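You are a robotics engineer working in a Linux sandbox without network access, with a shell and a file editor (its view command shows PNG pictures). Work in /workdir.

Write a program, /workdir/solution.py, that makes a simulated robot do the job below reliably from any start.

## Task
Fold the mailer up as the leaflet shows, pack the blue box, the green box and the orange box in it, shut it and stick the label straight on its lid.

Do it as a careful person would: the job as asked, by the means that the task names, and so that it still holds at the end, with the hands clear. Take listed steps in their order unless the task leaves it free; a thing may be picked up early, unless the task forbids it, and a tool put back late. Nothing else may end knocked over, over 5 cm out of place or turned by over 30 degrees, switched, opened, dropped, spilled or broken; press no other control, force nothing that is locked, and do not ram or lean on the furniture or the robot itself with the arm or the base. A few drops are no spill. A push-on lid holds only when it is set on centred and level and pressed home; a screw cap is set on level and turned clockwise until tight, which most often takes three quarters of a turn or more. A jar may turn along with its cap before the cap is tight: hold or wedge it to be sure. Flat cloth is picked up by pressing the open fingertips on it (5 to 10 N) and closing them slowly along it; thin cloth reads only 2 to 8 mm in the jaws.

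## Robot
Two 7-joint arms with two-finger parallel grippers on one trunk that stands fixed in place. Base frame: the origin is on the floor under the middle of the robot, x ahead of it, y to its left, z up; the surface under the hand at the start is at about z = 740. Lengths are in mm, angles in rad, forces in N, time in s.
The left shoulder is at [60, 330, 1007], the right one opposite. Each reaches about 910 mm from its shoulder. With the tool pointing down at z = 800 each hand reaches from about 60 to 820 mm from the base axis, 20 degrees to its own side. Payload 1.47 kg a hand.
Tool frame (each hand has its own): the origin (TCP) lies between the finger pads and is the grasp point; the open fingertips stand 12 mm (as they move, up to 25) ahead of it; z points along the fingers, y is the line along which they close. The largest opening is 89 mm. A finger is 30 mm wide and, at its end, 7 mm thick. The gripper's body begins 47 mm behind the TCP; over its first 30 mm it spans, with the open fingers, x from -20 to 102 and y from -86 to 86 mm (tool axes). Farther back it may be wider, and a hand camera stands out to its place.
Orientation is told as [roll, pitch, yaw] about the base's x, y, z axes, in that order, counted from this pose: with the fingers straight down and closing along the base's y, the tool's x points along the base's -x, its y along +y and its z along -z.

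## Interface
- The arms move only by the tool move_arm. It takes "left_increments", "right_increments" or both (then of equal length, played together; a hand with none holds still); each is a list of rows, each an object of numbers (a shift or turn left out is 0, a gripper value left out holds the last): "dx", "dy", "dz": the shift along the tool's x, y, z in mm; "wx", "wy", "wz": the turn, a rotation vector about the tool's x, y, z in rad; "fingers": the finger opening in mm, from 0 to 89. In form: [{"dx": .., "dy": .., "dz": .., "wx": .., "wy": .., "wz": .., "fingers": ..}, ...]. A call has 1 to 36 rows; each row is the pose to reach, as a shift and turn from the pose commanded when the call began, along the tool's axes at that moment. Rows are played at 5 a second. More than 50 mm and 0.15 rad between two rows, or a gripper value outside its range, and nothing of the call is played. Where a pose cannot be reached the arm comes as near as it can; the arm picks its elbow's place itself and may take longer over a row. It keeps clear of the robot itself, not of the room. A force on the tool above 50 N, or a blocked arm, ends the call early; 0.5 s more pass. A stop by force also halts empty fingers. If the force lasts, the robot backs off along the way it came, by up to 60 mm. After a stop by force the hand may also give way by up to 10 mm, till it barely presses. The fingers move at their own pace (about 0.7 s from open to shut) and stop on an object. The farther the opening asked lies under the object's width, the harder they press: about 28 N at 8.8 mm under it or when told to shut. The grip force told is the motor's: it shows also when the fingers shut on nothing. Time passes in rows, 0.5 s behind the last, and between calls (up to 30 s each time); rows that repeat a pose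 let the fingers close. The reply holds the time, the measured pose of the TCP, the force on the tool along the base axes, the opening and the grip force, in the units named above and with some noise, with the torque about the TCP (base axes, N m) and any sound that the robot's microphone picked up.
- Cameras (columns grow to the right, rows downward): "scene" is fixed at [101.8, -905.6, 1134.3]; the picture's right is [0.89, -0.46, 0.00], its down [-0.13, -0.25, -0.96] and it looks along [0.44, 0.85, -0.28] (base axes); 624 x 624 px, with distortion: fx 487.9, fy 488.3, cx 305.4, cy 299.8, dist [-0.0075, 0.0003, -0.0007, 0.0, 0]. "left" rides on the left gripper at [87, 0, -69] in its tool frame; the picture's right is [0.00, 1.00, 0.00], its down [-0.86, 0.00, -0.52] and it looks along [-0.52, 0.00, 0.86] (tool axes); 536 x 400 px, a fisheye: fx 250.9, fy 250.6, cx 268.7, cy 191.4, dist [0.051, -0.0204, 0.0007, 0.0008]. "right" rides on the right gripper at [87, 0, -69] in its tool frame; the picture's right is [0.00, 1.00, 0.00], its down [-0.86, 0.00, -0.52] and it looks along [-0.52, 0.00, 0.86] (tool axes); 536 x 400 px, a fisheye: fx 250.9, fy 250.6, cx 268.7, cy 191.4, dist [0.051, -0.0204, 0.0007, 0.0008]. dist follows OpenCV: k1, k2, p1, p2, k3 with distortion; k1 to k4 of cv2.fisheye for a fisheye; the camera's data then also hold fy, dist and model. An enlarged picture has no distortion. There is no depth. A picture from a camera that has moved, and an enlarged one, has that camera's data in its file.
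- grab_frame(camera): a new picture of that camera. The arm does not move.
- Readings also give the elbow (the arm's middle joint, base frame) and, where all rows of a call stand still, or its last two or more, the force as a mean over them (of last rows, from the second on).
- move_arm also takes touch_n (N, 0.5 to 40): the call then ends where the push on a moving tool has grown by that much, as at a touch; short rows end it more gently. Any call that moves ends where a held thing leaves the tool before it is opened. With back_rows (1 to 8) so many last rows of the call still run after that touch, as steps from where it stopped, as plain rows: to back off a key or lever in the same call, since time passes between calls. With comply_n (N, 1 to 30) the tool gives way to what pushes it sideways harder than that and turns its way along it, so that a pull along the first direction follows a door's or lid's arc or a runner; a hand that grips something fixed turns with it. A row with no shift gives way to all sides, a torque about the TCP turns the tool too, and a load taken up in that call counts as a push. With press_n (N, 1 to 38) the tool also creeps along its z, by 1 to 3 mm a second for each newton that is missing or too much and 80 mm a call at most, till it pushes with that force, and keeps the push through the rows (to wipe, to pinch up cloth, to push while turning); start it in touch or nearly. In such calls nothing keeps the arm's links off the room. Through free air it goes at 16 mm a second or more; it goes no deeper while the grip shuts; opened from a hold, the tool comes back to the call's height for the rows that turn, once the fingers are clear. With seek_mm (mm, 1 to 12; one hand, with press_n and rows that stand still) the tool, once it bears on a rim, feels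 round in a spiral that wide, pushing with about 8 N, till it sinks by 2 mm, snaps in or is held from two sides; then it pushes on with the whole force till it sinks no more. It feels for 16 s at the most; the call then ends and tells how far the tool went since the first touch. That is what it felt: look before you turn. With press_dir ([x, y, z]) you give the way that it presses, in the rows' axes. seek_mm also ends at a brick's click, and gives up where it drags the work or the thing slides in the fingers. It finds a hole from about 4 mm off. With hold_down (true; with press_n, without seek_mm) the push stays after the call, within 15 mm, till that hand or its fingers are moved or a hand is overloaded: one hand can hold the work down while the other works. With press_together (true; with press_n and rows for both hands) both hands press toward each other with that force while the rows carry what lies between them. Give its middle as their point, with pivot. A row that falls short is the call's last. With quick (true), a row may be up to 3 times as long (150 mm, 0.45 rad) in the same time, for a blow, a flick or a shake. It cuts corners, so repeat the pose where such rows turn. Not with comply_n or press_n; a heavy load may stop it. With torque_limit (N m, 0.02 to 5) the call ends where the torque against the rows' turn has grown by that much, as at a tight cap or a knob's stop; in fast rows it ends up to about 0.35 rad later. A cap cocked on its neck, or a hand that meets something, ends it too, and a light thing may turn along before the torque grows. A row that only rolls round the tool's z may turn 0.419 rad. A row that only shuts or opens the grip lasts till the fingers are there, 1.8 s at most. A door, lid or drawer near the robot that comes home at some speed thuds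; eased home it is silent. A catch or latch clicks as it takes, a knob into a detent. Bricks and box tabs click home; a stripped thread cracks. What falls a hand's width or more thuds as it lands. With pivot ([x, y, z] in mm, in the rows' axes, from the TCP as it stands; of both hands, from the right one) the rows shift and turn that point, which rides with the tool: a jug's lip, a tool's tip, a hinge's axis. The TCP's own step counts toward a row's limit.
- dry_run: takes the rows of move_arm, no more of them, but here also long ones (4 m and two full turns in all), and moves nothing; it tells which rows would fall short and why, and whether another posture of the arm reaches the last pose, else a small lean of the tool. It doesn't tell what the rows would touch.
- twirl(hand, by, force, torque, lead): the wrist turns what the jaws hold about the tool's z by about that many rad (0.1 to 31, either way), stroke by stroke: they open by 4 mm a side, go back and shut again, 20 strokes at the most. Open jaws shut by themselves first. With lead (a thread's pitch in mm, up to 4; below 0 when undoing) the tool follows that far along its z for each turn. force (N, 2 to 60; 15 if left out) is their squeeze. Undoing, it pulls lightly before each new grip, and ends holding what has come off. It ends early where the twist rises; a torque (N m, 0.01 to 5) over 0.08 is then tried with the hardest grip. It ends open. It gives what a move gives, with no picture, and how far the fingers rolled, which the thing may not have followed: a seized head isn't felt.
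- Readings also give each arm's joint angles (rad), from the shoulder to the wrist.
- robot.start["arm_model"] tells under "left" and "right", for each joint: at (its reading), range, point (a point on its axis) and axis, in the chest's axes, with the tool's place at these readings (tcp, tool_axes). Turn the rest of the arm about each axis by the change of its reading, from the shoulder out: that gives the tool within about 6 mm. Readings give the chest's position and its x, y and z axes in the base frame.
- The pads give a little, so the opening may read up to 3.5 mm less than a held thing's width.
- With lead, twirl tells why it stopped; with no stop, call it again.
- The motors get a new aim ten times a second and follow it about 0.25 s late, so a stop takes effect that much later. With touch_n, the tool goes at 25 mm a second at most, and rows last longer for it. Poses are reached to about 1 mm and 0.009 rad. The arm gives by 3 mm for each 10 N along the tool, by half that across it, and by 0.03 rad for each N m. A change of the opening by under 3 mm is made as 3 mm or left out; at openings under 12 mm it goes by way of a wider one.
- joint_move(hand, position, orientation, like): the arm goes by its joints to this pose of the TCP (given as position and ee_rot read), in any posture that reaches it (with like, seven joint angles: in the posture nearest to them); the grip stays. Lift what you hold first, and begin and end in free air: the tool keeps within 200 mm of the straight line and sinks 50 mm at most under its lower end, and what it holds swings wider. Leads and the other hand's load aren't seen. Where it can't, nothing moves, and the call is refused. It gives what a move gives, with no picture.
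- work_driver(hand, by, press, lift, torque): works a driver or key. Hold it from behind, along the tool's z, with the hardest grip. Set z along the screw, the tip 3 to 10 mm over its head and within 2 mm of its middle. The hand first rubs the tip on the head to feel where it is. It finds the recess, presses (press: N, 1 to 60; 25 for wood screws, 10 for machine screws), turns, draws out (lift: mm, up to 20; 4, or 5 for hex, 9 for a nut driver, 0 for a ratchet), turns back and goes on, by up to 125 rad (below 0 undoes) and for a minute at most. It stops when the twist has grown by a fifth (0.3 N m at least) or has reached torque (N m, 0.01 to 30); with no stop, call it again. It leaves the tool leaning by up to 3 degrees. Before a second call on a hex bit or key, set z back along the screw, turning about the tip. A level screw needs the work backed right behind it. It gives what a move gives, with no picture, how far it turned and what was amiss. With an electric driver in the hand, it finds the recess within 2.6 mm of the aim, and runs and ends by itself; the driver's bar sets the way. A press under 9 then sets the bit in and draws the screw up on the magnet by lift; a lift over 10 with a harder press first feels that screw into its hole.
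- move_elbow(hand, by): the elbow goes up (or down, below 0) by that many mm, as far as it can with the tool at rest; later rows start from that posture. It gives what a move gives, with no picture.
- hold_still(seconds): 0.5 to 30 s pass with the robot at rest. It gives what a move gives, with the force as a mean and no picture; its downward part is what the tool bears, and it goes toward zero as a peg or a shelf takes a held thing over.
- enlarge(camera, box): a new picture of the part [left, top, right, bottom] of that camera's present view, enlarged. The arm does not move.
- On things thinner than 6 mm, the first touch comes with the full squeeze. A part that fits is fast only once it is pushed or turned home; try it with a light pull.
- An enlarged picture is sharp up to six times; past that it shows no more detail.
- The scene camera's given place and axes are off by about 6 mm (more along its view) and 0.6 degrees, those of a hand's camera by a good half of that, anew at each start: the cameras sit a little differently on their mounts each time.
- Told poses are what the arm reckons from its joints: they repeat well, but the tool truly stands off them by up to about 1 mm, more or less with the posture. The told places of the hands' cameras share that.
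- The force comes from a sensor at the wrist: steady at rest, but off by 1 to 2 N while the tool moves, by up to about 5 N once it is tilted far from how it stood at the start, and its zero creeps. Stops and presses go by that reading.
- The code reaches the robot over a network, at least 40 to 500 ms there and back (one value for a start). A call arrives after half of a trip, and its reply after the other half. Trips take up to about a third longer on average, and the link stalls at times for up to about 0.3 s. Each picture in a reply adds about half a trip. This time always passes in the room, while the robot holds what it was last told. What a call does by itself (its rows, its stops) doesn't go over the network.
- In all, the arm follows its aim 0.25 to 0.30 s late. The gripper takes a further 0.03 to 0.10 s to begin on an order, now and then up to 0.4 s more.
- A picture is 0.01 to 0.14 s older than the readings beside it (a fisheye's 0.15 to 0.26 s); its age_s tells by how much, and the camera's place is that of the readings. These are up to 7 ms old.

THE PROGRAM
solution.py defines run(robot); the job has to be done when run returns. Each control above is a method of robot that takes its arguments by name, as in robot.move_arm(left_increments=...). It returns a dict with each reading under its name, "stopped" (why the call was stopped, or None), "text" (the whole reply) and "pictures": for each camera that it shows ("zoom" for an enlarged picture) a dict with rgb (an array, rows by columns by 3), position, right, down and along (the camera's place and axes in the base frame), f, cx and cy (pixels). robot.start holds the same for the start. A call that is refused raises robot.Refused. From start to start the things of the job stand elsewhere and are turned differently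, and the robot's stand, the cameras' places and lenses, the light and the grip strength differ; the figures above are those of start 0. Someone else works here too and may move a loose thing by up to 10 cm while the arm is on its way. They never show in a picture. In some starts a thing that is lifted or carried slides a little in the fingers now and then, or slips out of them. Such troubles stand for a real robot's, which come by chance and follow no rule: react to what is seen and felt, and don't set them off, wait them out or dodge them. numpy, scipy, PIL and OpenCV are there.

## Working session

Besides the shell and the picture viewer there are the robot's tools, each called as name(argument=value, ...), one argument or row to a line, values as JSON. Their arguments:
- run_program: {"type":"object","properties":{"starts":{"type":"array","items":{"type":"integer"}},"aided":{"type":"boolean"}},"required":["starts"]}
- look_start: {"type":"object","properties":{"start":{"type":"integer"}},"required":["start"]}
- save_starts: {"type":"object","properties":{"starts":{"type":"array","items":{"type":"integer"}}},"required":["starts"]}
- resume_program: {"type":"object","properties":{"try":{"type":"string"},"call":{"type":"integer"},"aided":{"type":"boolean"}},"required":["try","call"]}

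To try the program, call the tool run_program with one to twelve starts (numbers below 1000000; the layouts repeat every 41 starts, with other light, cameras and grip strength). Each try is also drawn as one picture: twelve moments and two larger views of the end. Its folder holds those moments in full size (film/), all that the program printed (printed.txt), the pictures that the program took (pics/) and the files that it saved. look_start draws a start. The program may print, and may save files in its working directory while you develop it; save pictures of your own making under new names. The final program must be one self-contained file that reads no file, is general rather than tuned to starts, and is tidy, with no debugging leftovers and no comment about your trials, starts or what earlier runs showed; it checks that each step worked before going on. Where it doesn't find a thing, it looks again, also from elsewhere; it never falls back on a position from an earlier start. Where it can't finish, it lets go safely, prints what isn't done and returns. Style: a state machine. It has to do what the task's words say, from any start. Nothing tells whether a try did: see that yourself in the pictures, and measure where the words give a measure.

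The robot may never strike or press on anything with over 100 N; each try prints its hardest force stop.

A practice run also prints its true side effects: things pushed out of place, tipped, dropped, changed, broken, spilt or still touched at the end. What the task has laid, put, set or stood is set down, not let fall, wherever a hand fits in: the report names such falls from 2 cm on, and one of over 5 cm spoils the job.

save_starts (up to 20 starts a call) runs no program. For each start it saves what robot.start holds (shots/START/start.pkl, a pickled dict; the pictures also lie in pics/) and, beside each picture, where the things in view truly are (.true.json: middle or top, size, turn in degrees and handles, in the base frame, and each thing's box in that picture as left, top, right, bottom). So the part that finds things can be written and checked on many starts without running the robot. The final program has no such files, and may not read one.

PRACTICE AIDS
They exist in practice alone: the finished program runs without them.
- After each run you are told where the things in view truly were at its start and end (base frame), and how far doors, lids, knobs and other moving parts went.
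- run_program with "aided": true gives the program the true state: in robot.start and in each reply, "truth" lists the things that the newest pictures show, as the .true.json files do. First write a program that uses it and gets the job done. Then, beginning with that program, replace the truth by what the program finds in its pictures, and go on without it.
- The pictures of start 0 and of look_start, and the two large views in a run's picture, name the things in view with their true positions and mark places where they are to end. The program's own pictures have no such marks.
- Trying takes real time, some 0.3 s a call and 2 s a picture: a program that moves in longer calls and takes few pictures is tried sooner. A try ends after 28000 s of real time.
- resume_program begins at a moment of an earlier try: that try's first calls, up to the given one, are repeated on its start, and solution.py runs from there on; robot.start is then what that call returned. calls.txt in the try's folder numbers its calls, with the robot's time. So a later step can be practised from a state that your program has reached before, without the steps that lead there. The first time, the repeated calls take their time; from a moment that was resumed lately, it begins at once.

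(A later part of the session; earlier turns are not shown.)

```bash
cd /workdir && cat dev/src/b_sight.py
```

```text
# ---------------------------------------------------------------- the mailer's blank

def rectangle(x0, x1, y0, y1):
    return [(x0, y0), (x1, y0), (x1, y1), (x0, y1)]


def make_panels():
    """name: (parent, point on the hinge, hinge axis, outline in the flat blank)."""
    ear = np.array([(90, 54.3), (133.5, 54.3), (137.5, 58.3), (137.5, 103.5), (112.5, 118), (90, 119.3)])
    wing = np.array([(82, 125), (91, 126), (100, 129), (113, 136), (126, 148), (143, 167), (143, 193), (82, 214)])
    inner = np.array([(171, -48.7), (239.5, -45.8), (239.5, 45.8), (171, 48.7)])
    tuck = [(-78, 222.1), (78, 222.1), (78, 270), (73, 281), (62, 286), (-62, 286), (-73, 281), (-78, 270)]
    panels = {'base': (None, (0, 0), X, rectangle(-93.2, 93.2, -51.5, 51.5)),
              'front': ('base', (0, -51.5), -X, rectangle(-90, 90, -122.2, -51.5)),
              'back': ('base', (0, 51.5), X, rectangle(-90, 90, 51.5, 122.4)),
              'lid': ('back', (0, 122.4), X, rectangle(-82, 82, 122.4, 222.1)),
              'tuck': ('lid', (0, 222.1), X, tuck)}
    for side, hand in HAND.items():
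        for name, parent, hinge, outline in (
                ('front ear', 'front', 90, ear * (1, -1)), ('back ear', 'back', 90, ear), ('wing', 'lid', 82, wing),
                ('outer', 'base', 93.2, rectangle(93.2, 164.3, -52.8, 52.8)),
                ('top', hand + ' outer', 164.3, rectangle(164.3, 171, -48.7, 48.7)), ('inner', hand + ' top', 171, inner)):
            panels[f'{hand} {name}'] = (parent, (side * hinge, 0), -side * Y, np.array(outline) * (side, 1))
    return panels


def sample_outline(outline, spacing=5):
    """Points along a convex outline, the outward normals there, and which of them are clear of the corners."""
    outline = np.c_[outline, np.full(len(outline), 1.5)]
    points, normals, clear = [], [], []
    for a, b in zip(outline, np.roll(outline, -1, 0)):
        length = np.linalg.norm(b - a)
        normal = np.cross(b - a, Z) / length
        for k in np.linspace(0, 1, int(length / spacing) + 1, endpoint=False):
            points.append(a + (b - a) * k)
            normals.append(normal * np.sign(normal @ (a - outline.mean(0))))
            clear.append(min(k, 1 - k) * length > 3)
    return np.array(points), np.array(normals), np.array(clear)


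PANELS = make_panels()
EDGES = {name: sample_outline(panel[3]) for name, panel in PANELS.items()}


def fold(angles):
    """Each panel's turn and shift from its place in the flat blank."""
    placed = {None: (np.eye(3), np.zeros(3))}
    for name, (parent, point, axis, _) in PANELS.items():
        R, t = placed[parent]
        if angles.get(name):
            hinge, bend = vec(*point, 1.5), turn(axis, angles[name])
            R, t = R @ bend, t + R @ (hinge - bend @ hinge)
        placed[name] = R, t
    return placed


def outlines(angles):
    placed = fold(angles)
    return {name: points @ placed[name][0].T + placed[name][1] for name, (points, _, _) in EDGES.items()}


# ---------------------------------------------------------------- pictures

CAMERA_PLACE = vec(87, 0, -69)
CAMERA_AXES = np.array([(0, 1, 0), (-0.855, 0, -0.518), (-0.518, 0, 0.855)])
MOUNT_SPREAD = vec(4, 4, 4, 0.006, 0.006, 0.006)


def lookup(image, pixels, fill=0):
    flat = pixels.reshape(-1, pixels.shape[-2], 2).astype(np.float32)
    found = cv2.remap(image.astype(np.float32), flat, None, cv2.INTER_LINEAR, borderValue=fill)
    return found.reshape(pixels.shape[:-1])


class View:
    """A hand camera's picture, white-balanced on the gripper's own body and sorted by colour."""

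    def __init__(self, picture, hand, gap, mount):
        self.hand, self.mount = hand, mount
        self.place = picture['position'] - TABLE_Z * Z
        self.axes = np.array([picture[key] for key in ('right', 'down', 'along')])
        self.focal, self.centre = vec(picture['f'], picture['fy']), vec(picture['cx'], picture['cy'])
        self.dist = picture['dist']
        rgb = cv2.GaussianBlur(picture['rgb'].astype(np.float32), (0, 0), 0.7) + 2
        body = rgb[-25:, 140:-140].reshape(-1, 3)
        log = np.log(rgb / np.median(body / body[:, 1:2], 0))
        self.grey = np.exp(log.mean(2))
        self.red, self.blue = log[..., 0] - log[..., 1], log[..., 2] - log[..., 1]
        self.valid = self.open_field(gap)
        self.table = self.coloured((-0.36, -0.035), (-0.1, 0.22))
        self.level = np.median(self.grey[self.table]) if self.table.any() else 100
        self.table &= (self.grey > 0.45 * self.level) & (self.grey < 1.7 * self.level)
        self.card = self.coloured((-0.03, 0.42), (-0.6, -0.15))

    def coloured(self, red, blue):
        return self.valid & (self.red > red[0]) & (self.red < red[1]) & (self.blue > blue[0]) & (self.blue < blue[1])

    def open_field(self, gap):
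        """The part of the picture that neither the lens's rim nor the gripper hides."""
        mask = np.zeros(self.grey.shape, np.uint8)
        cv2.circle(mask, tuple(self.centre.astype(int).tolist()), 285, 1, -1)
        tip = reach(gap)
        parts = [[(x, side * y, z) for x in (-17, 17) for y, z in (
            (gap / 2 - 1, tip + 1), (gap / 2 + 13, tip + 1), (gap / 2 + 14, tip - 30), (gap / 2 - 1, tip - 50),
            (gap / 2 + 36, tip - 50), (gap / 2 + 36, -70), (12, -70))] for side in (1, -1)]
        parts.append([(x, y, z) for x in (-22, 22) for y in np.linspace(-50, 50, 7) for z in (-45, -90)])
        for part in parts:
            pixels = self.lens((np.array(part) - CAMERA_PLACE) @ CAMERA_AXES.T)
            cv2.fillConvexPoly(mask, cv2.convexHull(pixels.astype(np.int32)), 0)
        return mask > 0

    def lens(self, rays):
        radius = np.hypot(rays[..., 0], rays[..., 1]) + 1e-9
        angle = np.minimum(np.arctan2(radius, rays[..., 2]), 1.7)
        bent = angle * np.polyval([*self.dist[::-1], 1], angle ** 2)
        return rays[..., :2] * (bent / radius)[..., None] * self.focal + self.centre

    def project(self, points, mount=None):
        """Pixels of points in the table frame; `mount` corrects the camera's told place and axes."""
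        mount = self.mount if mount is None else mount
        rays = (points - self.place) @ self.axes.T - mount[:3]
        return self.lens(rays - np.cross(mount[3:], rays))

    def moved(self, origin, R):
        """The same picture, with places told in another frame."""
        view = copy.copy(self)
        view.place, view.axes = (self.place - origin) @ R, self.axes @ R
        return view

    def flat(self, image, grid, z=0.0):
        """An image's values at a grid of places on a level plane."""
        return lookup(image, self.project(grid + z * Z))


class Map:
    """A square grid over the table."""

    def __init__(self, x0, x1, y0, y1, cell):
        self.corner, self.cell = vec(x0, y0), cell
        x, y = np.meshgrid(np.arange(x0, x1, cell), np.arange(y0, y1, cell))
        self.grid = np.stack([x, y, 0 * x], -1).astype(float)

    def cells(self, points):
        return (points[..., :2] - self.corner) / self.cell

    def paint(self, polygons):
        image = np.zeros(self.grid.shape[:2], np.uint8)
        for polygon in polygons:
            cv2.fillPoly(image, [np.round(self.cells(polygon) * 16).astype(np.int32)], 1, shift=4)
        return image

    def match(self, evidence, stencil, yaws):
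        """The frame at which a stencil (a function of the yaw, centred) best fits the evidence, and its score."""
        best = -np.inf, None
        for yaw in yaws:
            kernel = stencil(yaw).astype(np.float32)
            score = cv2.filter2D(evidence.astype(np.float32), -1, kernel / abs(kernel).sum(), borderType=cv2.BORDER_CONSTANT)
            if score.max() > best[0]:
                best = score.max(), Frame(*self.grid.reshape(-1, 3)[score.argmax(), :2], yaw)
        return best


def crossings(profile, offsets, level):
    """Where each profile (a row) falls through its level, nearest to offset 0; nan where it does not."""
    high = profile - level
    falls = (high[:, :-1] > 0) & (high[:, 1:] <= 0)
    spots = offsets[:-1] + (offsets[1] - offsets[0]) * high[:, :-1] / np.where(falls, high[:, :-1] - high[:, 1:], 1)
    spots = np.where(falls, spots, np.inf)
    found = spots[np.arange(len(spots)), abs(spots).argmin(1)]
    return np.where(np.isfinite(found), found, np.nan)


def unit(v):
    return v / (np.linalg.norm(v, axis=-1, keepdims=True) + 1e-9)


# ---------------------------------------------------------------- finding the mailer

AROUND = Map(-400, 401, -400, 401, 5)


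def shadow(area, eye, shapes):
    """The cells of a map that shapes hide from an eye."""
    return area.paint([eye + (p - eye) * eye[2] / np.maximum(eye[2] - p[:, 2:], 80) for p in shapes])


def spot_mailer(views, angles, guess=None, anyhow=False):
    """How well the mailer shows and its rough place, from its silhouette as the cameras throw it on the table."""
    area = Map(100, 950, -600, 600, 5)
    evidence = np.clip(sum(view.flat(2.0 * view.card - view.valid, area.grid) for view in views), -1, 1)
    shapes = list(outlines(angles).values())
    eye = views[0].place - (guess or Frame(*views[0].place[:2], 0)).origin

    def stencil(yaw):
        inside = shadow(AROUND, eye, [shape @ turn(Z, yaw).T for shape in shapes])
        ring = cv2.dilate(inside, np.ones((9, 9), np.uint8)) - inside
        return inside / inside.sum() - ring / ring.sum()

    return area.match(evidence, stencil, np.arange(-180, 180, 4) if anyhow or not guess else guess.yaw + np.arange(-24, 25, 3))


def telltale(eye, angles, other):
    """Cells round the mailer that it hides from an eye only at these angles (+1), or only at the other ones (-1)."""
    a, b = (shadow(AROUND, eye, outlines(each).values()) for each in (angles, other))
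    only_a, only_b = (cv2.erode(np.uint8(cells), np.ones((3, 3), np.uint8)) for cells in (a > b, b > a))
    return only_a - only_b.astype(float)


def agreement(view, frame, sign):
    """From -1 to 1, how well a picture bears out telltale cells."""
    card = view.flat(2.0 * view.card - view.valid, frame.points(AROUND.grid))
    return (card * sign).sum() / (abs(sign).sum() + 1)


def mailer_edges(view, frame, angles, span):
    """Points of the blank that show against the table, with where the picture has them and their normals there."""
    placed, found = fold(angles), []
    cover = np.zeros(view.card.shape, np.uint8)
    for shape in outlines(angles).values():
        cv2.fillPoly(cover, [np.round(view.project(frame.points(shape)) * 16).astype(np.int32)], 1, shift=4)
    offsets = np.arange(-span, span + 0.1, 0.5)
    for name, (points, normals, clear) in EDGES.items():
        R, t = placed[name]

        def pixels(p):
            return view.project(frame.points(p @ R.T + t))

        points, normals = points[clear], normals[clear]
        middle = pixels(points)
        along = unit(pixels(points + np.cross(normals, Z)) - middle)
        out = np.c_[along[:, 1], -along[:, 0]]
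        out *= np.sign(((pixels(points + normals) - middle) * out).sum(1))[:, None]
        points = points + 1.5 * Z * np.sign(((pixels(points + Z) - middle) * out).sum(1))[:, None]
        middle = pixels(points)
        spot = crossings(lookup(view.red - view.blue, middle[:, None] + offsets[:, None] * out[:, None]), offsets, 0.2)
        edge = middle + np.nan_to_num(spot)[:, None] * out
        good = (np.isfinite(spot) & (lookup(cover, middle + 3 * out) + lookup(cover, middle + 6 * out) == 0)
                & (lookup(view.card, edge - 3.5 * out) > 0.5) & (lookup(view.table, edge + 4 * out) > 0.3))
        if good.any():
            found.append((view, name, points[good], edge[good], out[good]))
    return found


def fit_mailer(views, frame, angles, free=(), calibrate=False):
    """Refine the mailer's place, the `free` hinge angles and, if asked, the cameras' mounts, on its edges.

    Gives the place, the angles and the number of edge points that agree.
    """
    mounts = {view.hand: view.mount for view in views} if calibrate else {}
    expected = vec(*[angles.get(name, 0) for name in free])
    state = np.r_[frame, 0, expected, np.ravel(list(mounts.values()))]

    def unpack(state):
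        return (Frame(*state[:3]), {**angles, **dict(zip(free, state[4:]))},
                dict(zip(mounts, state[4 + len(free):].reshape(-1, 6))))

    def misses(state, edges):
        frame, angles, trial = unpack(state)
        placed, errors = fold(angles), []
        for view in views:
            mine = [edge for edge in edges if edge[0] is view]
            if mine:
                points = np.vstack([p @ placed[name][0].T + placed[name][1] for _, name, p, _, _ in mine])
                seen, out = (np.vstack([edge[i] for edge in mine]) for i in (3, 4))
                errors.append(((view.project(frame.points(points), trial.get(view.hand)) - seen) * out).sum(1) + state[3])
        return np.concatenate(errors)

    def residuals(state, edges, scale):
        errors = misses(state, edges) / scale
        return np.r_[np.sign(errors) * np.sqrt(np.log1p(errors ** 2)), 3 * state[3], (state[4:4 + len(free)] - expected) / 15,
                     (state[4 + len(free):].reshape(-1, 6) / MOUNT_SPREAD).ravel()]

    for span, scale in ((14, 4), (8, 2), (5, 1), (3.5, 0.7)):
        edges = [edge for view in views for edge in mailer_edges(view, *unpack(state)[:2], span)]
        if sum(len(edge[2]) for edge in edges) < 20:
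            return frame, angles, 0
        state = least_squares(residuals, state, args=(edges, scale), x_scale='jac', max_nfev=12).x
        for hand, mount in unpack(state)[2].items():
            mounts[hand][:] = mount
    return (*unpack(state)[:2], int((abs(misses(state, edges)) < 1.2).sum()))


def outlook(target, bearing, elevation, distance):
    return target + distance * vec(cos(bearing) * cos(elevation), sin(bearing) * cos(elevation), sin(elevation))


def looking(target, bearing, elevation, distance):
    """Pose whose camera looks at a target from a bearing, with the open fingers on the far side."""
    R = leaning(bearing, 58.8 - elevation, bearing - 180)
    return Pose(outlook(target, bearing, elevation, distance) - R @ CAMERA_PLACE, R, 89)


# ---------------------------------------------------------------- finding the boxes, the label and free room

BOXES = {'green': (vec(70, 40, 16), (-0.6, -0.8)),
         'orange': (vec(60, 38, 16), (1.0, 0.0)),
         'blue': (vec(84, 42, 17), (-0.5, 0.87))}
LABEL_Z = 60.0
BEARINGS = np.array([(cos(a), sin(a)) for a in range(0, 360, 15)])


def patches(image, area):
    """The places of each box-sized patch that stands out of an image at some level."""
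    for level in (0.12, 0.19, 0.27, 0.36):
        mask = cv2.morphologyEx((image > level).astype(np.uint8), cv2.MORPH_OPEN, np.ones((2, 2), np.uint8))
        for bridge in (24, 16):
            joined = cv2.dilate(mask, np.ones((int(bridge / area.cell),) * 2, np.uint8))
            _, blobs, stats, _ = cv2.connectedComponentsWithStats(joined)
            for blob in np.flatnonzero((stats[:, 4] * area.cell ** 2 > 2500) & (stats[:, 4] * area.cell ** 2 < 12000)):
                points = area.grid[(blobs == blob) & (mask > 0)][:, :2] - area.cell / 2
                if len(points) * area.cell ** 2 > 500:
                    yield points


def spot_box(view, name, area, floor=0.0):
    """How well a box shows (lower is better), its frame and its extents there: it may lie on a long side."""
    size, hue = BOXES[name]
    level, best = floor + 12, (np.inf, None, None)
    band = np.array([(x, y, floor + size[2]) for x in range(-24, 25, 4) for y in (-4, 0, 4)])
    for points in patches(view.flat(view.valid * (hue[0] * view.red + hue[1] * view.blue), area.grid, level), area):
        support = (points @ BEARINGS.T).max(0) + area.cell / 2
        centre, sides, slant = cv2.minAreaRect(points.astype(np.float32))
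        for extents in (size, size[[0, 2, 1]]):
            corners = np.array(list(itertools.product((-0.5, 0.5), (-0.5, 0.5), (0, 1)))) * extents + floor * Z

            def misses(state):
                rays = Frame(*state[:3]).points(corners) - view.place
                thrown = view.place + rays * (level - view.place[2]) / rays[:, 2:]
                return np.r_[(thrown[:, :2] @ BEARINGS.T).max(0) + state[3] - support, 2.5 * state[3]]

            fit = least_squares(misses, (*centre, slant + 90 * (sides[1] > sides[0]), 0), max_nfev=10)
            frame = Frame(*fit.x[:3])
            white = np.median(lookup(np.hypot(view.red, view.blue), view.project(frame.points(band)))) < 0.15
            error = np.sqrt(np.mean(fit.fun ** 2)) + (0 if white and extents is size else 1.5)
            if error < best[0]:
                best = error, frame, extents
    return best


def spot_label(view, area, level=LABEL_Z):
    """The frame of the label (y from the barcode to the address) that lies at a level, or None."""
    white = view.coloured((-0.09, 0.12), (-0.14, 0.1)) & (view.grey > 1.25 * view.level)
    stamp = Map(-60, 61, -60, 61, area.cell)

    def stencil(yaw):
        x, y, _ = np.moveaxis(stamp.grid @ turn(Z, yaw), -1, 0)
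        paper, code = (abs(x) < 28) & (abs(y) < 38), (abs(x) < 18) & (abs(y + 20) < 7)
        margin = paper & ((abs(x) > 22) | (abs(y + 6) < 4) | (abs(y + 35) < 3) | (abs(y - 23) < 3))
        ring = ~paper & (abs(x) < 36) & (y > -46) & ((y < 38) | ((y < 44) & (abs(x) > 23)))
        return margin / margin.sum() - 0.8 * ring / ring.sum() - 0.2 * code / code.sum()

    score, frame = area.match(view.flat(white, area.grid, level), stencil, np.arange(-180, 180, 6))
    if score < 0.3:
        return None
    points, normals, clear = sample_outline(rectangle(-28, 28, -38, 38), 2.5)
    keep = clear & ((points[:, 1] < 37) | (abs(points[:, 0]) > 22))
    points, normals = points[keep] * (1, 1, 0) + level * Z, normals[keep]
    for span in (7, 4):
        offsets = np.arange(-span, span + 0.1, 0.25)
        profile = lookup(view.grey, view.project(frame.points(points[:, None] + offsets[:, None] * normals[:, None])))
        bright, dark = profile[:, :len(offsets) // 2 + 4].max(1), profile[:, -1]
        spot = crossings(profile, offsets, (bright + dark)[:, None] / 2)
        good = np.isfinite(spot) & (bright > 1.2 * dark)
        if good.sum() < 30:
            return None
        seen = frame.points(points[good] + spot[good, None] * normals[good])
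        fit = least_squares(lambda v: ((Frame(*v[:3]).local(seen) - points[good]) * normals[good]).sum(1) - v[3],
                            (*frame, 0), loss='cauchy', f_scale=0.5)
        frame = Frame(*fit.x[:3])
    return frame if (abs(fit.fun) < 1).sum() >= 30 else None


def footprint(frame, x0, x1, y0, y1):
    return frame.points([(*corner, 0) for corner in rectangle(x0, x1, y0, y1)])


def box_footprint(frame, extents, margin=0):
    x, y = extents[:2] / 2 + margin
    return footprint(frame, -x, x, -y, y)


def box_outline(frame, extents):
    return sample_outline(box_footprint(frame, extents)[:, :2])[0]


ROOM = Map(100, 1000, -700, 700, 5)


def distances(blocked):
    """For each cell of ROOM, how far the nearest blocked cell is."""
    return ROOM.cell * cv2.distanceTransform((blocked == 0).astype(np.uint8), cv2.DIST_L2, 5)


def obstacles(views, loose, label):
    """Cells of ROOM that hold something other than bare table and the `loose` footprints.

    Near the robot the pictures show what lies below the table's edge, so there only the trunk and the feeder count.
    """
    bare, seen = (sum(view.flat(getattr(view, kind), ROOM.grid) for view in views) for kind in ('table', 'valid'))
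    known = cv2.dilate(ROOM.paint(loose), np.ones((5, 5), np.uint8))
    blocked = (bare <= 0.34 * seen) & (known == 0) & (ROOM.grid[..., 0] > 380)
    blocked = cv2.morphologyEx(blocked.astype(np.uint8), cv2.MORPH_OPEN, np.ones((2, 2), np.uint8))
    return blocked | ROOM.paint([footprint(label, -38, 38, -38, 115)]) | (ROOM.grid[..., 0] < 180)
```

```bash
cd /workdir && cat dev/src/c_plan.py
```

```text
# ---------------------------------------------------------------- poses at the mailer, told for its right side

class Flap(NamedTuple):
    """A flap that lies flat: a point of its hinge, the bearing of its free edge, its length, the camera's turn."""
    hinge: tuple
    bearing: float
    length: float
    camera: float

    @property
    def out(self):
        return vec(cos(self.bearing), sin(self.bearing), 0)

    def along(self, angle):
        return self.out * cos(angle) + Z * sin(angle)

    def under(self, angle):
        return self.out * sin(angle) - Z * cos(angle)

    def hooked(self, angle, lean, bite):
        """An open finger's pad bears on the free edge."""
        return tips(vec(*self.hinge, 0) + self.along(angle) * (self.length - bite),
                    leaning(self.bearing, lean, self.camera), 70, self.out)

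    def pushed(self, angle, lean):
        """The shut fingers bear on the underside."""
        R, low = leaning(self.bearing, lean, self.camera), self.lowest
        edge = vec(*self.hinge, 1.5) + self.along(angle) * self.length + 1.5 * self.under(angle)
        depth = np.interp(angle, (low, low + 30), (14, 21))
        if angle + lean < 90:
            return tips(edge + depth * R[:, 2] + self.along(-lean) * np.interp(angle + lean, (45, 75), (8.5, 11.5)), R)
        return poke(edge - self.along(angle) * depth, self.under(angle), R)

    @property
    def lowest(self):
        """The angle from which shut fingers get under the edge."""
        return np.degrees(np.arcsin(19 / self.length))

    @property
    def handle(self):
        """The fingers hold the flap upright."""
        return tips(vec(*self.hinge, self.length - 23.5), aim(self.camera))


class Fold(NamedTuple):
    """How a flat flap is folded: card springs back, so it is bent far past the angle at which it is to rest."""
    flap: Flap
    bite: float
    leans: tuple
    bend: float
    dwell: float
    rest: float
    held_at: tuple
    holds: tuple


FOLDS = {'front': Fold(Flap((40, -51.5), -90, 71, 180), 10, (20, 8), 144, 8, 86, (-30, 30), ((135, 0), (90, 0), (180, 270))),
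         'tuck': Fold(Flap((30, 222.1), 90, 64, 180), 10, (8,), 120, 0, 59, (-40, 160), ((225, 0), (225, 90), (270, 180))),
         'back ear': Fold(Flap((90, 81), 0, 47.5, 90), 6, (26,), 170, 2, 90, (-20, 20), ((180, 0), (180, 270)))}
BACK_HINGE, LID_HINGE, TUCK_HINGE = vec(0, 51.5, 1.5), vec(0, 51.5, 72.4), vec(0, 51.5, 172.1)


def front_grip(angle):
    return tips(vec(40, -51.5 - 46 * cos(angle), 1.5 + 46 * sin(angle)), aim(180, 15, angle - 90))


def round_front_ear(angle, clear=1.5):
    """Upright shut fingers behind the ear of the standing front wall."""
    normal, R = vec(sin(angle), -cos(angle), 0), aim(90)
    return tips(vec(90 + 34 * cos(angle), -51.5 + 34 * sin(angle), 32) + normal * (clear - (FINGERS @ R.T @ normal).min()), R)


def tuck_grip(back):
    """The upright tuck flap as a handle for the lid and the back wall, which stand at an angle."""
    return FOLDS['tuck'].flap.handle.shift(0, 170.6 * (cos(back) - 1), 170.6 * sin(back))


def back_ear_grip(back):
    return tips(vec(90, 29, 26), aim(90, 0, -26)).about(BACK_HINGE, turn(X, back - 90))


def under_strip(x, z):
    return tips(vec(x, 12, z), aim(90, 35))


def behind_strip(angle):
    """Shut fingers raise the straight side strip."""
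    point = vec(93.2 + 134 * cos(angle), 12, 1.5 + 134 * sin(angle))
    return tips(point + np.interp(angle, (10, 55), (16, 6)) * vec(sin(angle), 0, -cos(angle)), aim(90, 35, -26 * angle / 80))


def on_inner_wall(angle):
    """Shut fingers bend the inner wall over the top of the upright outer wall."""
    normal = vec(cos(angle), 0, sin(angle))
    point = vec(93.2 - 6.7 * sin(angle / 2) - 48 * sin(angle), 12, 72.6 + 6.7 * cos(angle / 2) + 48 * cos(angle))
    return poke(point + 1.5 * normal, normal, aim(90, np.interp(angle, (0, 90), (35, 0)), -26))


def over_side(x, z, outer=97):
    """One pad on the inner wall, the other outside the outer wall."""
    return tips(vec(x, 16, z), aim(90, 0, -26), outer - x, -X)


def side_grip(y, z, lean):
    return tips(vec(90, y, z), aim(90, 0, -lean))


def behind_tuck(angle):
    along, normal = vec(0, -sin(angle), cos(angle)), vec(0, cos(angle), sin(angle))
    return stroke(TUCK_HINGE + 35 * X + 64 * along, along, normal, 16, aim(90, 10, -np.interp(angle, (30, 150), (0, 42))))


def behind_wing(angle, clear=0):
    along, normal = vec(cos(angle), -sin(angle), 0), vec(sin(angle), cos(angle), 0)
    return stroke(vec(82, 51.5, 125) + 61 * along + clear * normal, along, normal, 18, leaning(-30, 75, -30))


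def on_rim(depth):
    return tips(vec(90.5, 22, 74 - depth), aim(90, 55), 30, -X)


def lid_point(angle, distance):
    """A point of the lid's outer face; the upright lid has the angle 0."""
    return LID_HINGE + turn(X, angle) @ vec(0, 1.5, distance)


def behind_lid(point, lean, gap):
    return tips(point, aim(180, 0, lean), gap, Y)


def astride_lid(angle):
    """One pad on the lid, the other on the tuck flap, which is bent in so far that it clears the front wall."""
    on_lid = lid_point(angle, np.interp(angle, (0, 45), (78, 65)))
    on_tuck = LID_HINGE + turn(X, angle) @ (99.7 * Z + turn(X, 114) @ vec(0, 1.5, 40))
    span = on_lid - on_tuck
    return behind_lid(on_lid, -np.degrees(np.arctan2(span[2], span[1])), np.linalg.norm(span))


def on_lid(angle):
    return poke(lid_point(angle, 86), turn(X, angle) @ Y, aim(180, 0, -8))


# ---------------------------------------------------------------- poses at a box and at the label, in their frames

LABEL_SPOT, LID_Z = Frame(20, 0, 0), 72.0


def box_grip(extents):
    """Across the box's width, near its top, leaning toward the camera so that the hand clears the upright lid."""
    return tips(vec(0, 0, extents[2] - 9), aim(0, -12), extents[1]).jaws(extents[1] - 4)


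def label_grip(camera, swing):
    """On the label's overhanging end, with the hand swung round in the label's plane."""
    R = turn(X, 90) @ turn(Y, swing) @ turn(Z, camera) @ DOWN
    return tips(vec(0, -27 - 8 * abs(sin(swing)), LABEL_Z), R)


def label_pick(grip):
    """Come in with the pads tilted, so that they bend the free end up, and peel the label off its feeder."""
    grip = grip.about(vec(0, -15, LABEL_Z), turn(X, -25))
    return [grip.shift(*step) for step in ((0, -40, 40), (0, -30, -4), (0, 0, -4), (0, 0, 0), (0, -2, 16), (0, -6, 46), (0, -24, 100))]


def label_lay(grip, pitch):
    """Lower the held label till its far end bears on the lid, and draw the fingers off its near end."""
    down = grip.about(vec(0, 38, LABEL_Z), turn(X, -pitch)).up(LID_Z - LABEL_Z - 3)
    off = down.shift(0, -32 * cos(pitch), 32 * sin(pitch))
    return [LABEL_SPOT.out(pose) for pose in (down.up(60), down.up(10), down, off, off.shift(0, -60, 40))]


# ---------------------------------------------------------------- room to work

PIVOT = vec(0, 45, 0)
BLANK = list(outlines({}).values())
BLANK_POINTS = np.vstack(BLANK)[::3]


def clearance(room, points):
    return lookup(room, ROOM.cells(np.atleast_2d(points)))


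def work_place(room):
    """Where the blank is folded: lid away from the robot, within reach of both hands, with room beside the strips."""
    hands = sample_outline(rectangle(-350, 350, -95, 55), 15)[0]
    points = np.vstack([BLANK_POINTS, hands[hands[:, 0] > 0], hands * (0.8, 1, 1), (30, 330, 0)])
    places = [Frame(410, y, -90) for y in range(95, 250, 10)]
    return max(places, key=lambda place: min(clearance(room, place.points(points)).min(), 12) - place.y / 200)


def route(start, goal, room):
    """Frames that slide and turn the flat blank to a goal, well clear of everything fixed."""
    def frames(via, swing, shares):
        knots = np.c_[[ends[0], via, via, ends[1]], start.yaw + swing * vec(0, *shares, 1)]
        gone = np.r_[0, np.cumsum(np.linalg.norm(np.diff(knots, axis=0) * (1, 1, 4.5), axis=1) + 1e-3)]
        steps = np.linspace(0, gone[-1], int(gone[-1] / 30) + 2)
        pivots = [Frame(*pivot) for pivot in zip(*(np.interp(steps, gone, column) for column in knots.T))]
        return [Frame(*pivot.points(-PIVOT)[:2], pivot.yaw) for pivot in pivots]

    def cost(path):
        points = np.array([frame.points(BLANK_POINTS) for frame in path])
        near = np.maximum(0, 30 - clearance(room, points).min(1))
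        return len(path) + (near ** 2).sum() / 40 + np.maximum(0, points[..., 1].max() - 340) / 10

    ends = [frame.points(PIVOT)[:2] for frame in (start, goal)]
    short = wrap(goal.yaw - start.yaw)
    vias = [np.mean(ends, 0), *itertools.product(range(440, 561, 60), range(-40, 201, 60))]
    swings = [short, short - 360 * np.sign(short)] if abs(short) > 100 else [short]
    return min((frames(via, swing, shares) for via in vias for swing in swings
                for shares in ((0.5, 0.5), (0, 1), (0, 0), (1, 1), (0.2, 0.8))), key=cost)


def swept(path):
    """Distances from all that the blank and the fingers pass over on a route and at its end."""
    start, goal = path[0], path[-1]
    shapes = [frame.points(shape) for frame in path for shape in BLANK]
    shapes += [footprint(start, -75, 75, -165, 330), footprint(goal, -290, 290, -130, 125), footprint(goal, -140, 140, -165, 330)]
    return distances(np.max([ROOM.paint([shape]) for shape in shapes], 0))


def parking_place(used, room, others, more):
    """A frame at which a box is out of the way and easy to take up again, if possible with room left for `more`."""
    def spread(places, count):
        for place in places:
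            if not count or spread(places[(abs(places - place) >= (110, 70)).any(1)], count - 1) is not None:
                return place
        return None

    x, y, _ = np.moveaxis(ROOM.grid, -1, 0)
    regions = cv2.connectedComponents(((room > 20) & (x > 385)).astype(np.uint8))[1]
    table = regions == np.bincount(regions[(used == 0) & (regions > 0)]).argmax()
    free = table & (used > 12) & (ROOM.paint([box_footprint(*box, 26) for box in others]) == 0)
    fits = cv2.erode(free.astype(np.uint8), np.ones((9, 17), np.uint8)) & (np.hypot(x - 60, y - 330) < 680)
    places = ROOM.grid[::2, ::2][fits[::2, ::2] > 0][:, :2]
    places = places[np.argsort(np.linalg.norm(places - (600, 300), axis=1))]
    for count in range(more, -1, -1):
        place = spread(places, count)
        if place is not None:
            return Frame(*place, 0)
    raise Trouble('there is no room to put a box aside')
```

```bash
cd /workdir && sed -n 1,330p dev/src/d_job.py
```

```text
# ---------------------------------------------------------------- the job

SLOTS = {'blue': 46, 'green': -47, 'orange': -1}
SPRINGY = ('lid', 'tuck', 'left wing', 'right wing')


class Job:
    """What is known about the things on the table, and the steps that work on them."""

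    def __init__(self, robot):
        self.robot, self.hands = robot, Hands(robot)
        self.mounts = {hand: np.zeros(6) for hand in OTHER}
        self.mailer = self.label = self.room = self.goal = None
        self.angles, self.boxes, self.packed = {}, {}, []
        self.carrier = None

    # ------------------------------------------------------------ looking

    def view(self, hand):
        self.hands.go(hand, *[self.hands.at(hand)] * 2)
        picture = self.robot.grab_frame(camera=hand)['pictures'][hand]
        return View(picture, hand, self.hands.gap(hand), self.mounts[hand])

    def look(self, hand, target, bearing, elevation=60, distance=400):
        """A picture of a place on the table, from a bearing that counts from the robot toward the hand's side."""
        self.hands.fly(hand, self.hands.frame.into(looking(target, 180 + SIDE[hand] * bearing, elevation, distance)))
        return self.view(hand)

    def measure(self, views, free=(), anyhow=False):
        """Update the mailer's place and the `free` angles; tells whether the pictures show it well enough."""
        score, rough = spot_mailer(views, self.angles, self.mailer, anyhow)
        loose = sorted({*free, *(name for name in SPRINGY if name in self.angles)})
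        frame, angles, support = fit_mailer(views, rough, self.angles, loose)
        if score < 0.45 or support < 35:
            return False
        self.mailer = self.hands.frame = frame
        self.angles.update({name: angles[name] for name in free})
        return True

    def middle(self):
        return np.minimum(self.mailer.points((0, 20, 30)), (540, 400, 30))

    def locate(self, hand, free=(), alone=True):
        """Find the mailer where it now is; the hands' poses count in its frame from here on."""
        if alone:
            self.retire(OTHER[hand])
        views = []
        for bearing in (70, 30, 110):
            views.append(self.look(hand, self.middle(), bearing))
            if self.measure(views, free):
                return
        if not self.measure(views, free, anyhow=True):
            raise Trouble('the mailer does not show')

    def verify(self, hand, changes, *setbacks):
        """Take on new hinge angles only if the mailer's silhouette shows them, not the old ones nor those of a setback."""
        old, new = self.angles, {**self.angles, **changes}
        rivals = [old] + [{**new, **setback} for setback in setbacks]

        def signs(eye):
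            return [telltale(self.mailer.local(eye), new, rival) for rival in rivals]

        def worth(look):
            return min(abs(sign).sum() for sign in signs(outlook(self.middle(), 180 + SIDE[hand] * look[0], look[1], 400)))

        self.retire(OTHER[hand])
        self.angles = new
        for look in sorted(itertools.product((30, 70, 110), (60, 42)), key=worth, reverse=True)[:3]:
            view = self.look(hand, self.middle(), *look)
            if self.measure([view]) and min(agreement(view, self.mailer, sign) for sign in signs(view.place)) > 0:
                return
        self.angles = old
        raise Trouble('the fold has not taken')

    def confirm(self, hand):
        """A last look from where the hand is, in case the mailer was moved."""
        before = self.mailer
        if self.measure([self.view(hand)]) and np.any(np.array(before.off(self.mailer)) > (8, 4)):
            raise Trouble('the mailer has moved')

    def find_box(self, name, views, area=Map(200, 850, -500, 650, 2)):
        error, *found = min((spot_box(view, name, area) for view in views), key=lambda spot: spot[0])
        if error < 2.6:
            self.boxes[name] = found
        return error < 2.6

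    def seek_box(self, name):
        """Look for a box round its last place, then all over the table."""
        last = [self.boxes[name][0].origin] if name in self.boxes else []
        for target in (*last, *[vec(x, y, 0) for y in (300, 60, -200) for x in (560, 380)]):
            hand = 'left' if target[1] > -60 else 'right'
            self.retire(OTHER[hand])
            if self.find_box(name, [self.look(hand, np.minimum(target, (640, 460, 0)), 0, 75, 380)]):
                return
        raise Trouble(f'the {name} box does not show')

    def find_label(self, views, area=Map(200, 850, -600, 300, 2)):
        for view in views:
            label = spot_label(view, area)
            if label:
                self.label = label
                return True
        return False

    def seek_label(self):
        """Look for the label round its last place, then all over the table."""
        last = [self.label.origin] if self.label else []
        for target in (*last, *[vec(x, y, 0) for y in (-400, -200, 0) for x in (560, 360)]):
            for bearing, elevation in ((0, 80), (-60, 65)):
                if self.find_label([self.look('right', target + LABEL_Z * Z, bearing, elevation, 320)]):
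                    return
        raise Trouble('the label does not show')

    # ------------------------------------------------------------ small moves

    def retire(self, hand):
        rest = REST._replace(p=REST.p * (1, SIDE[hand], 1))
        if np.linalg.norm(self.hands.aim[hand].p - rest.p) > 10:
            self.hands.fly(hand, self.hands.frame.into(rest))

    def easiest(self, options):
        """Of options (hand, path, ...), the one that its arm follows best, or None if all are out of reach."""
        cost, best = min(((self.hands.effort(*option[:2])[0], i) for i, option in enumerate(options)))
        return options[best] if cost < 8 else None

    def pinch(self, hand, least, most, what):
        if not least < self.hands.grip(hand, 0) < most:
            raise Trouble(f'the fingers have missed the {what}')

    def take(self, hand, pose, opening, thickness, what, *later):
        """Come in along the fingers and grip card."""
        self.hands.fly(hand, pose.jaws(opening).back(80), pose, *later)
        self.hands.go(hand, pose.jaws(opening))
        self.pinch(hand, thickness - 2, thickness + 3, what)

    def release(self, hand, opening, distance=70):
        self.hands.grip(hand, opening)
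        self.hands.go(hand, self.hands.at(hand).back(distance))

    def let_go(self):
        """Set down what is carried, open the fingers and lift both hands clear."""
        hands = self.hands
        for hand in OTHER:
            try:
                if hand == self.carrier:
                    hands.go(hand, hands.at(hand).up(8 - hands.at(hand).p[2]), step=5, touch_n=4)
                if hands.at(hand).p[2] < 250:
                    self.release(hand, min(hands.gap(hand) + 20, 89), 40)
                hands.go(hand, *[hands.over(hand, hands.at(hand), z) for z in (130, TRAVEL_Z)])
            except Trouble:
                continue
        self.carrier = None

    # ------------------------------------------------------------ making room

    def survey(self):
        """Find all things, correct the cameras' mounts on the blank's outline and map the free table."""
        for mount in self.mounts.values():
            mount[:] = 0
        views = [self.view(hand) for hand in OTHER]
        for side, hand in HAND.items():
            self.retire(OTHER[hand])
            views.append(self.look(hand, vec(380, -200 * side, 0), 0, 88, 440))
            centre = np.minimum(spot_mailer(views, {})[1].points(PIVOT), (500, 300, 0))
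            views += [self.look(hand, centre, bearing, 70, 430) for bearing in (-60, 90)]
        score, rough = spot_mailer(views, {})
        self.mailer = fit_mailer(views, rough, {}, calibrate=True)[0]
        singles = [fit_mailer([view], self.mailer, {}) for view in views[2:]]
        if score < 0.6 or sum(support > 60 and self.mailer.off(frame)[0] < 3 for frame, _, support in singles) < 5:
            raise Trouble('the pictures do not agree on the blank')
        for name in BOXES:
            if not self.find_box(name, views):
                self.seek_box(name)
        if not self.find_label(views[1:5]):
            self.retire('left')
            self.seek_label()
        loose = [self.mailer.points(shape) for shape in BLANK] + [box_footprint(*box) for box in self.boxes.values()]
        self.room = distances(obstacles(views, loose, self.label))
        self.goal = work_place(self.room)

    def clear(self):
        """Put aside the boxes that lie where the blank has to go."""
        used = swept(route(self.mailer, self.goal, self.room))
        blocking = [name for name, box in self.boxes.items() if clearance(used, box_outline(*box)).min() < 9]
        if not blocking:
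            return None
        name = max(blocking, key=lambda name: self.boxes[name][0].x)
        others = [box for other, box in self.boxes.items() if other != name]
        place = parking_place(used, self.room, others, len(blocking) - 1)
        self.hands.frame = TABLE
        self.carry(name, place, 30)
        self.boxes[name][0] = place
        return 'again'

    def carry(self, name, place, height, tilt=0, detour=0):
        """Lift a box by that height and set it down at a frame, tilted about its length, coming in from its side."""
        hands = self.hands

        def grips():
            frame, extents = self.boxes[name]
            return [hands.frame.into(frame._replace(yaw=frame.yaw + flip).out(box_grip(extents))) for flip in (0, 180)]

        def way(grip):
            extents = self.boxes[name][1]
            down = place.out(box_grip(extents).about(vec(0, 0, 0), turn(X, tilt)).up(extents[1] / 2 * abs(sin(tilt))))
            return [grip, grip.up(height), down.shift(np.sign(grip.p[0]) * detour, 0, height), down.up(height), down]

        for _ in range(4):
            options = [(hand, way(grip)) for hand in OTHER for grip in grips()]
            best = self.easiest(options)
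            if not best:
                raise Trouble(f'the {name} box is out of reach')
            hand, path = best
            self.retire(OTHER[hand])
            hands.fly(hand, hands.over(hand, path[0], 135).jaws(89), *path)
            x, y, _ = self.boxes[name][0]
            if not self.find_box(name, [self.view(hand)], Map(x - 170, x + 170, y - 170, y + 170, 1.5)):
                self.seek_box(name)
                continue
            grip = min(grips(), key=lambda grip: between(grip, path[0], 1, 0.01))
            if between(grip, path[0], 25, 0.4) == 1:
                break
        else:
            raise Trouble(f'the {name} box does not stay in view')
        width = self.boxes[name][1][1]
        hands.go(hand, grip.up(40).jaws(width + 16))
        hands.go(hand, grip.jaws(width + 16), step=10)
        if not width - 3.7 < hands.grip(hand, grip.gap) < width + 3:
            raise Trouble(f'the fingers have missed the {name} box')
        self.carrier = hand
        _, lifted, *over, down = way(grip)
        for poses in ([lifted], over):
            hands.go(hand, *poses, step=25, angle=0.1)
            if hands.reply[hand + '_finger_force'] < 4:
                self.carrier = None
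                raise Trouble(f'the {name} box has slipped from the fingers')
        hands.go(hand, down.up(22), down.up(22))
        hands.go(hand, down.up(-4), step=3, touch_n=2.5)
        self.carrier = None
        hands.grip(hand, width + 7)
        hands.go(hand, hands.at(hand).back(40), hands.at(hand).back(40).above(130))
        return hand

    # ------------------------------------------------------------ folding

    def plan_fold(self, name, sides):
        """The easiest way to fold a flat flap: who works and who holds where. None if it is out of reach."""
        fold, ways = FOLDS[name], []
        flap = fold.flap
        for holder, side, (bearing, camera) in itertools.product(OTHER, sides, fold.holds):
            hold = tips(vec(*fold.held_at, 3), leaning(bearing, 25, camera)).on(side)
            cost, posture = self.hands.effort(holder, [hold])
            for lean in fold.leans if cost < 8 else ():
                path = [pose.on(side) for pose in (
                    flap.hooked(0, 3.5, -6), flap.hooked(58, min(lean, 14), 6),
                    flap.pushed(flap.lowest, lean).shift(*10 * flap.out), flap.pushed(fold.bend, lean))]
                total = cost + self.hands.effort(OTHER[holder], path, posture)[0] - lean / 30
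                ways.append((total, len(ways), holder, hold, side, lean, path))
        return min(ways)[2:] if ways and min(ways)[0] < 8 else None

    def fold(self, name, panel, way):
        """Hold the blank down, lift a flap's edge with one pad, then bend the flap over with shut fingers."""
        holder, hold, side, lean, path = way
        hands, worker, fold = self.hands, OTHER[holder], FOLDS[name]
        flap = fold.flap

        def go(*poses, **options):
            hands.go(worker, *[pose.on(side) for pose in poses], **options)

        self.retire(worker)
        hands.fly(holder, hold.up(25))
        hands.fly(worker, hands.over(worker, path[0], 190), *path)
        self.confirm(worker)
        level = np.clip(hands.feel(worker, path[0]), -2.5, 2.5) - 0.5
        hands.press(holder, hold, 4 * flap.out * (side, 1, 1) - 27 * Z)

        def hooked(angle, bite):
            return flap.hooked(angle, np.interp(angle, (0, 58), (3.5, min(lean, 14))), bite).up(level)

        go(*[hooked(0, bite) for bite in (-6, -2, 2, 1 + fold.bite / 2, fold.bite, fold.bite)],
           *[hooked(angle, np.interp(angle, (24, 60), (fold.bite, min(fold.bite - 1, 6))))
             for angle in (*range(3, 25, 3), *range(30, 58, 6), 58)], step=8)
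        start = flap.pushed(flap.lowest, lean).shift(*10 * flap.out)
        go(hooked(48, 3), hooked(38, -10), hooked(38, -12).up(22), *[start.up(45)] * 3, start)
        go(*[flap.pushed(angle, lean) for angle in np.arange(flap.lowest, fold.bend, 8)],
           *[flap.pushed(fold.bend, lean)] * (2 + 5 * fold.dwell), step=12)
        go(*[flap.pushed(angle, lean) for angle in np.linspace(fold.bend, fold.rest - 8, 6)],
           flap.pushed(fold.rest - 8, lean).shift(*8 * flap.out).up(60))
        hands.go(worker, hands.over(worker, path[0], 190))
        hands.go(holder, hold.up(15), hold.up(100))
        self.verify(worker, {panel: fold.rest})

    def fold_ends(self):
        """Fold up the front wall and the tuck flap, and use the first as a handle to bring the blank to its work place."""
        self.locate('left')
        in_place = np.all(np.array(self.mailer.off(self.goal)) < (14, 5))
        if self.angles and not in_place:
            self.haul(min(self.angles))
            return 'again'
        for name in ('front', 'tuck'):
            way = name not in self.angles and self.plan_fold(name, (1, -1))
            if way:
                self.fold(name, name, way)
                return None if len(self.angles) == 2 and in_place else 'again'
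        if len(self.angles) < 2:
            raise Trouble('the blank is out of reach')
        return None

    def grab_flap(self, hand, name, side, *later):
        """Catch a half-raised flap between the fingers and hold it upright."""
        flap = FOLDS[name].flap
        slant = 0.7 * (flap.length - 25) * cos(self.angles[name]) * flap.out
        ways = [flap.handle.shift(*slant * k).up(-4 * k).jaws(gap).on(side) for k, gap in ((1, 66), (1, 50), (0.5, 30), (0, 12))]
        self.hands.fly(hand, ways[0].up(150), ways[0], *later)
        self.confirm(hand)
        self.hands.go(hand, *ways)
        self.pinch(hand, 1, 6, name + ' flap')

    def haul(self, name):
        """Slide the blank along its route by an upright flap, as far as one grip will do."""
        path, handle = route(self.mailer, self.goal, self.room), FOLDS[name].flap.handle.up(1.5)
        for count in (len(path), len(path) * 2 // 3 + 1, len(path) // 3 + 1):
            best = self.easiest([(hand, [self.mailer.into(frame.out(handle.on(side))) for frame in path[:count]], side)
                                 for hand in OTHER for side in (1, -1)])
            if best:
                break
        else:
            raise Trouble('no hand can slide the blank')
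```

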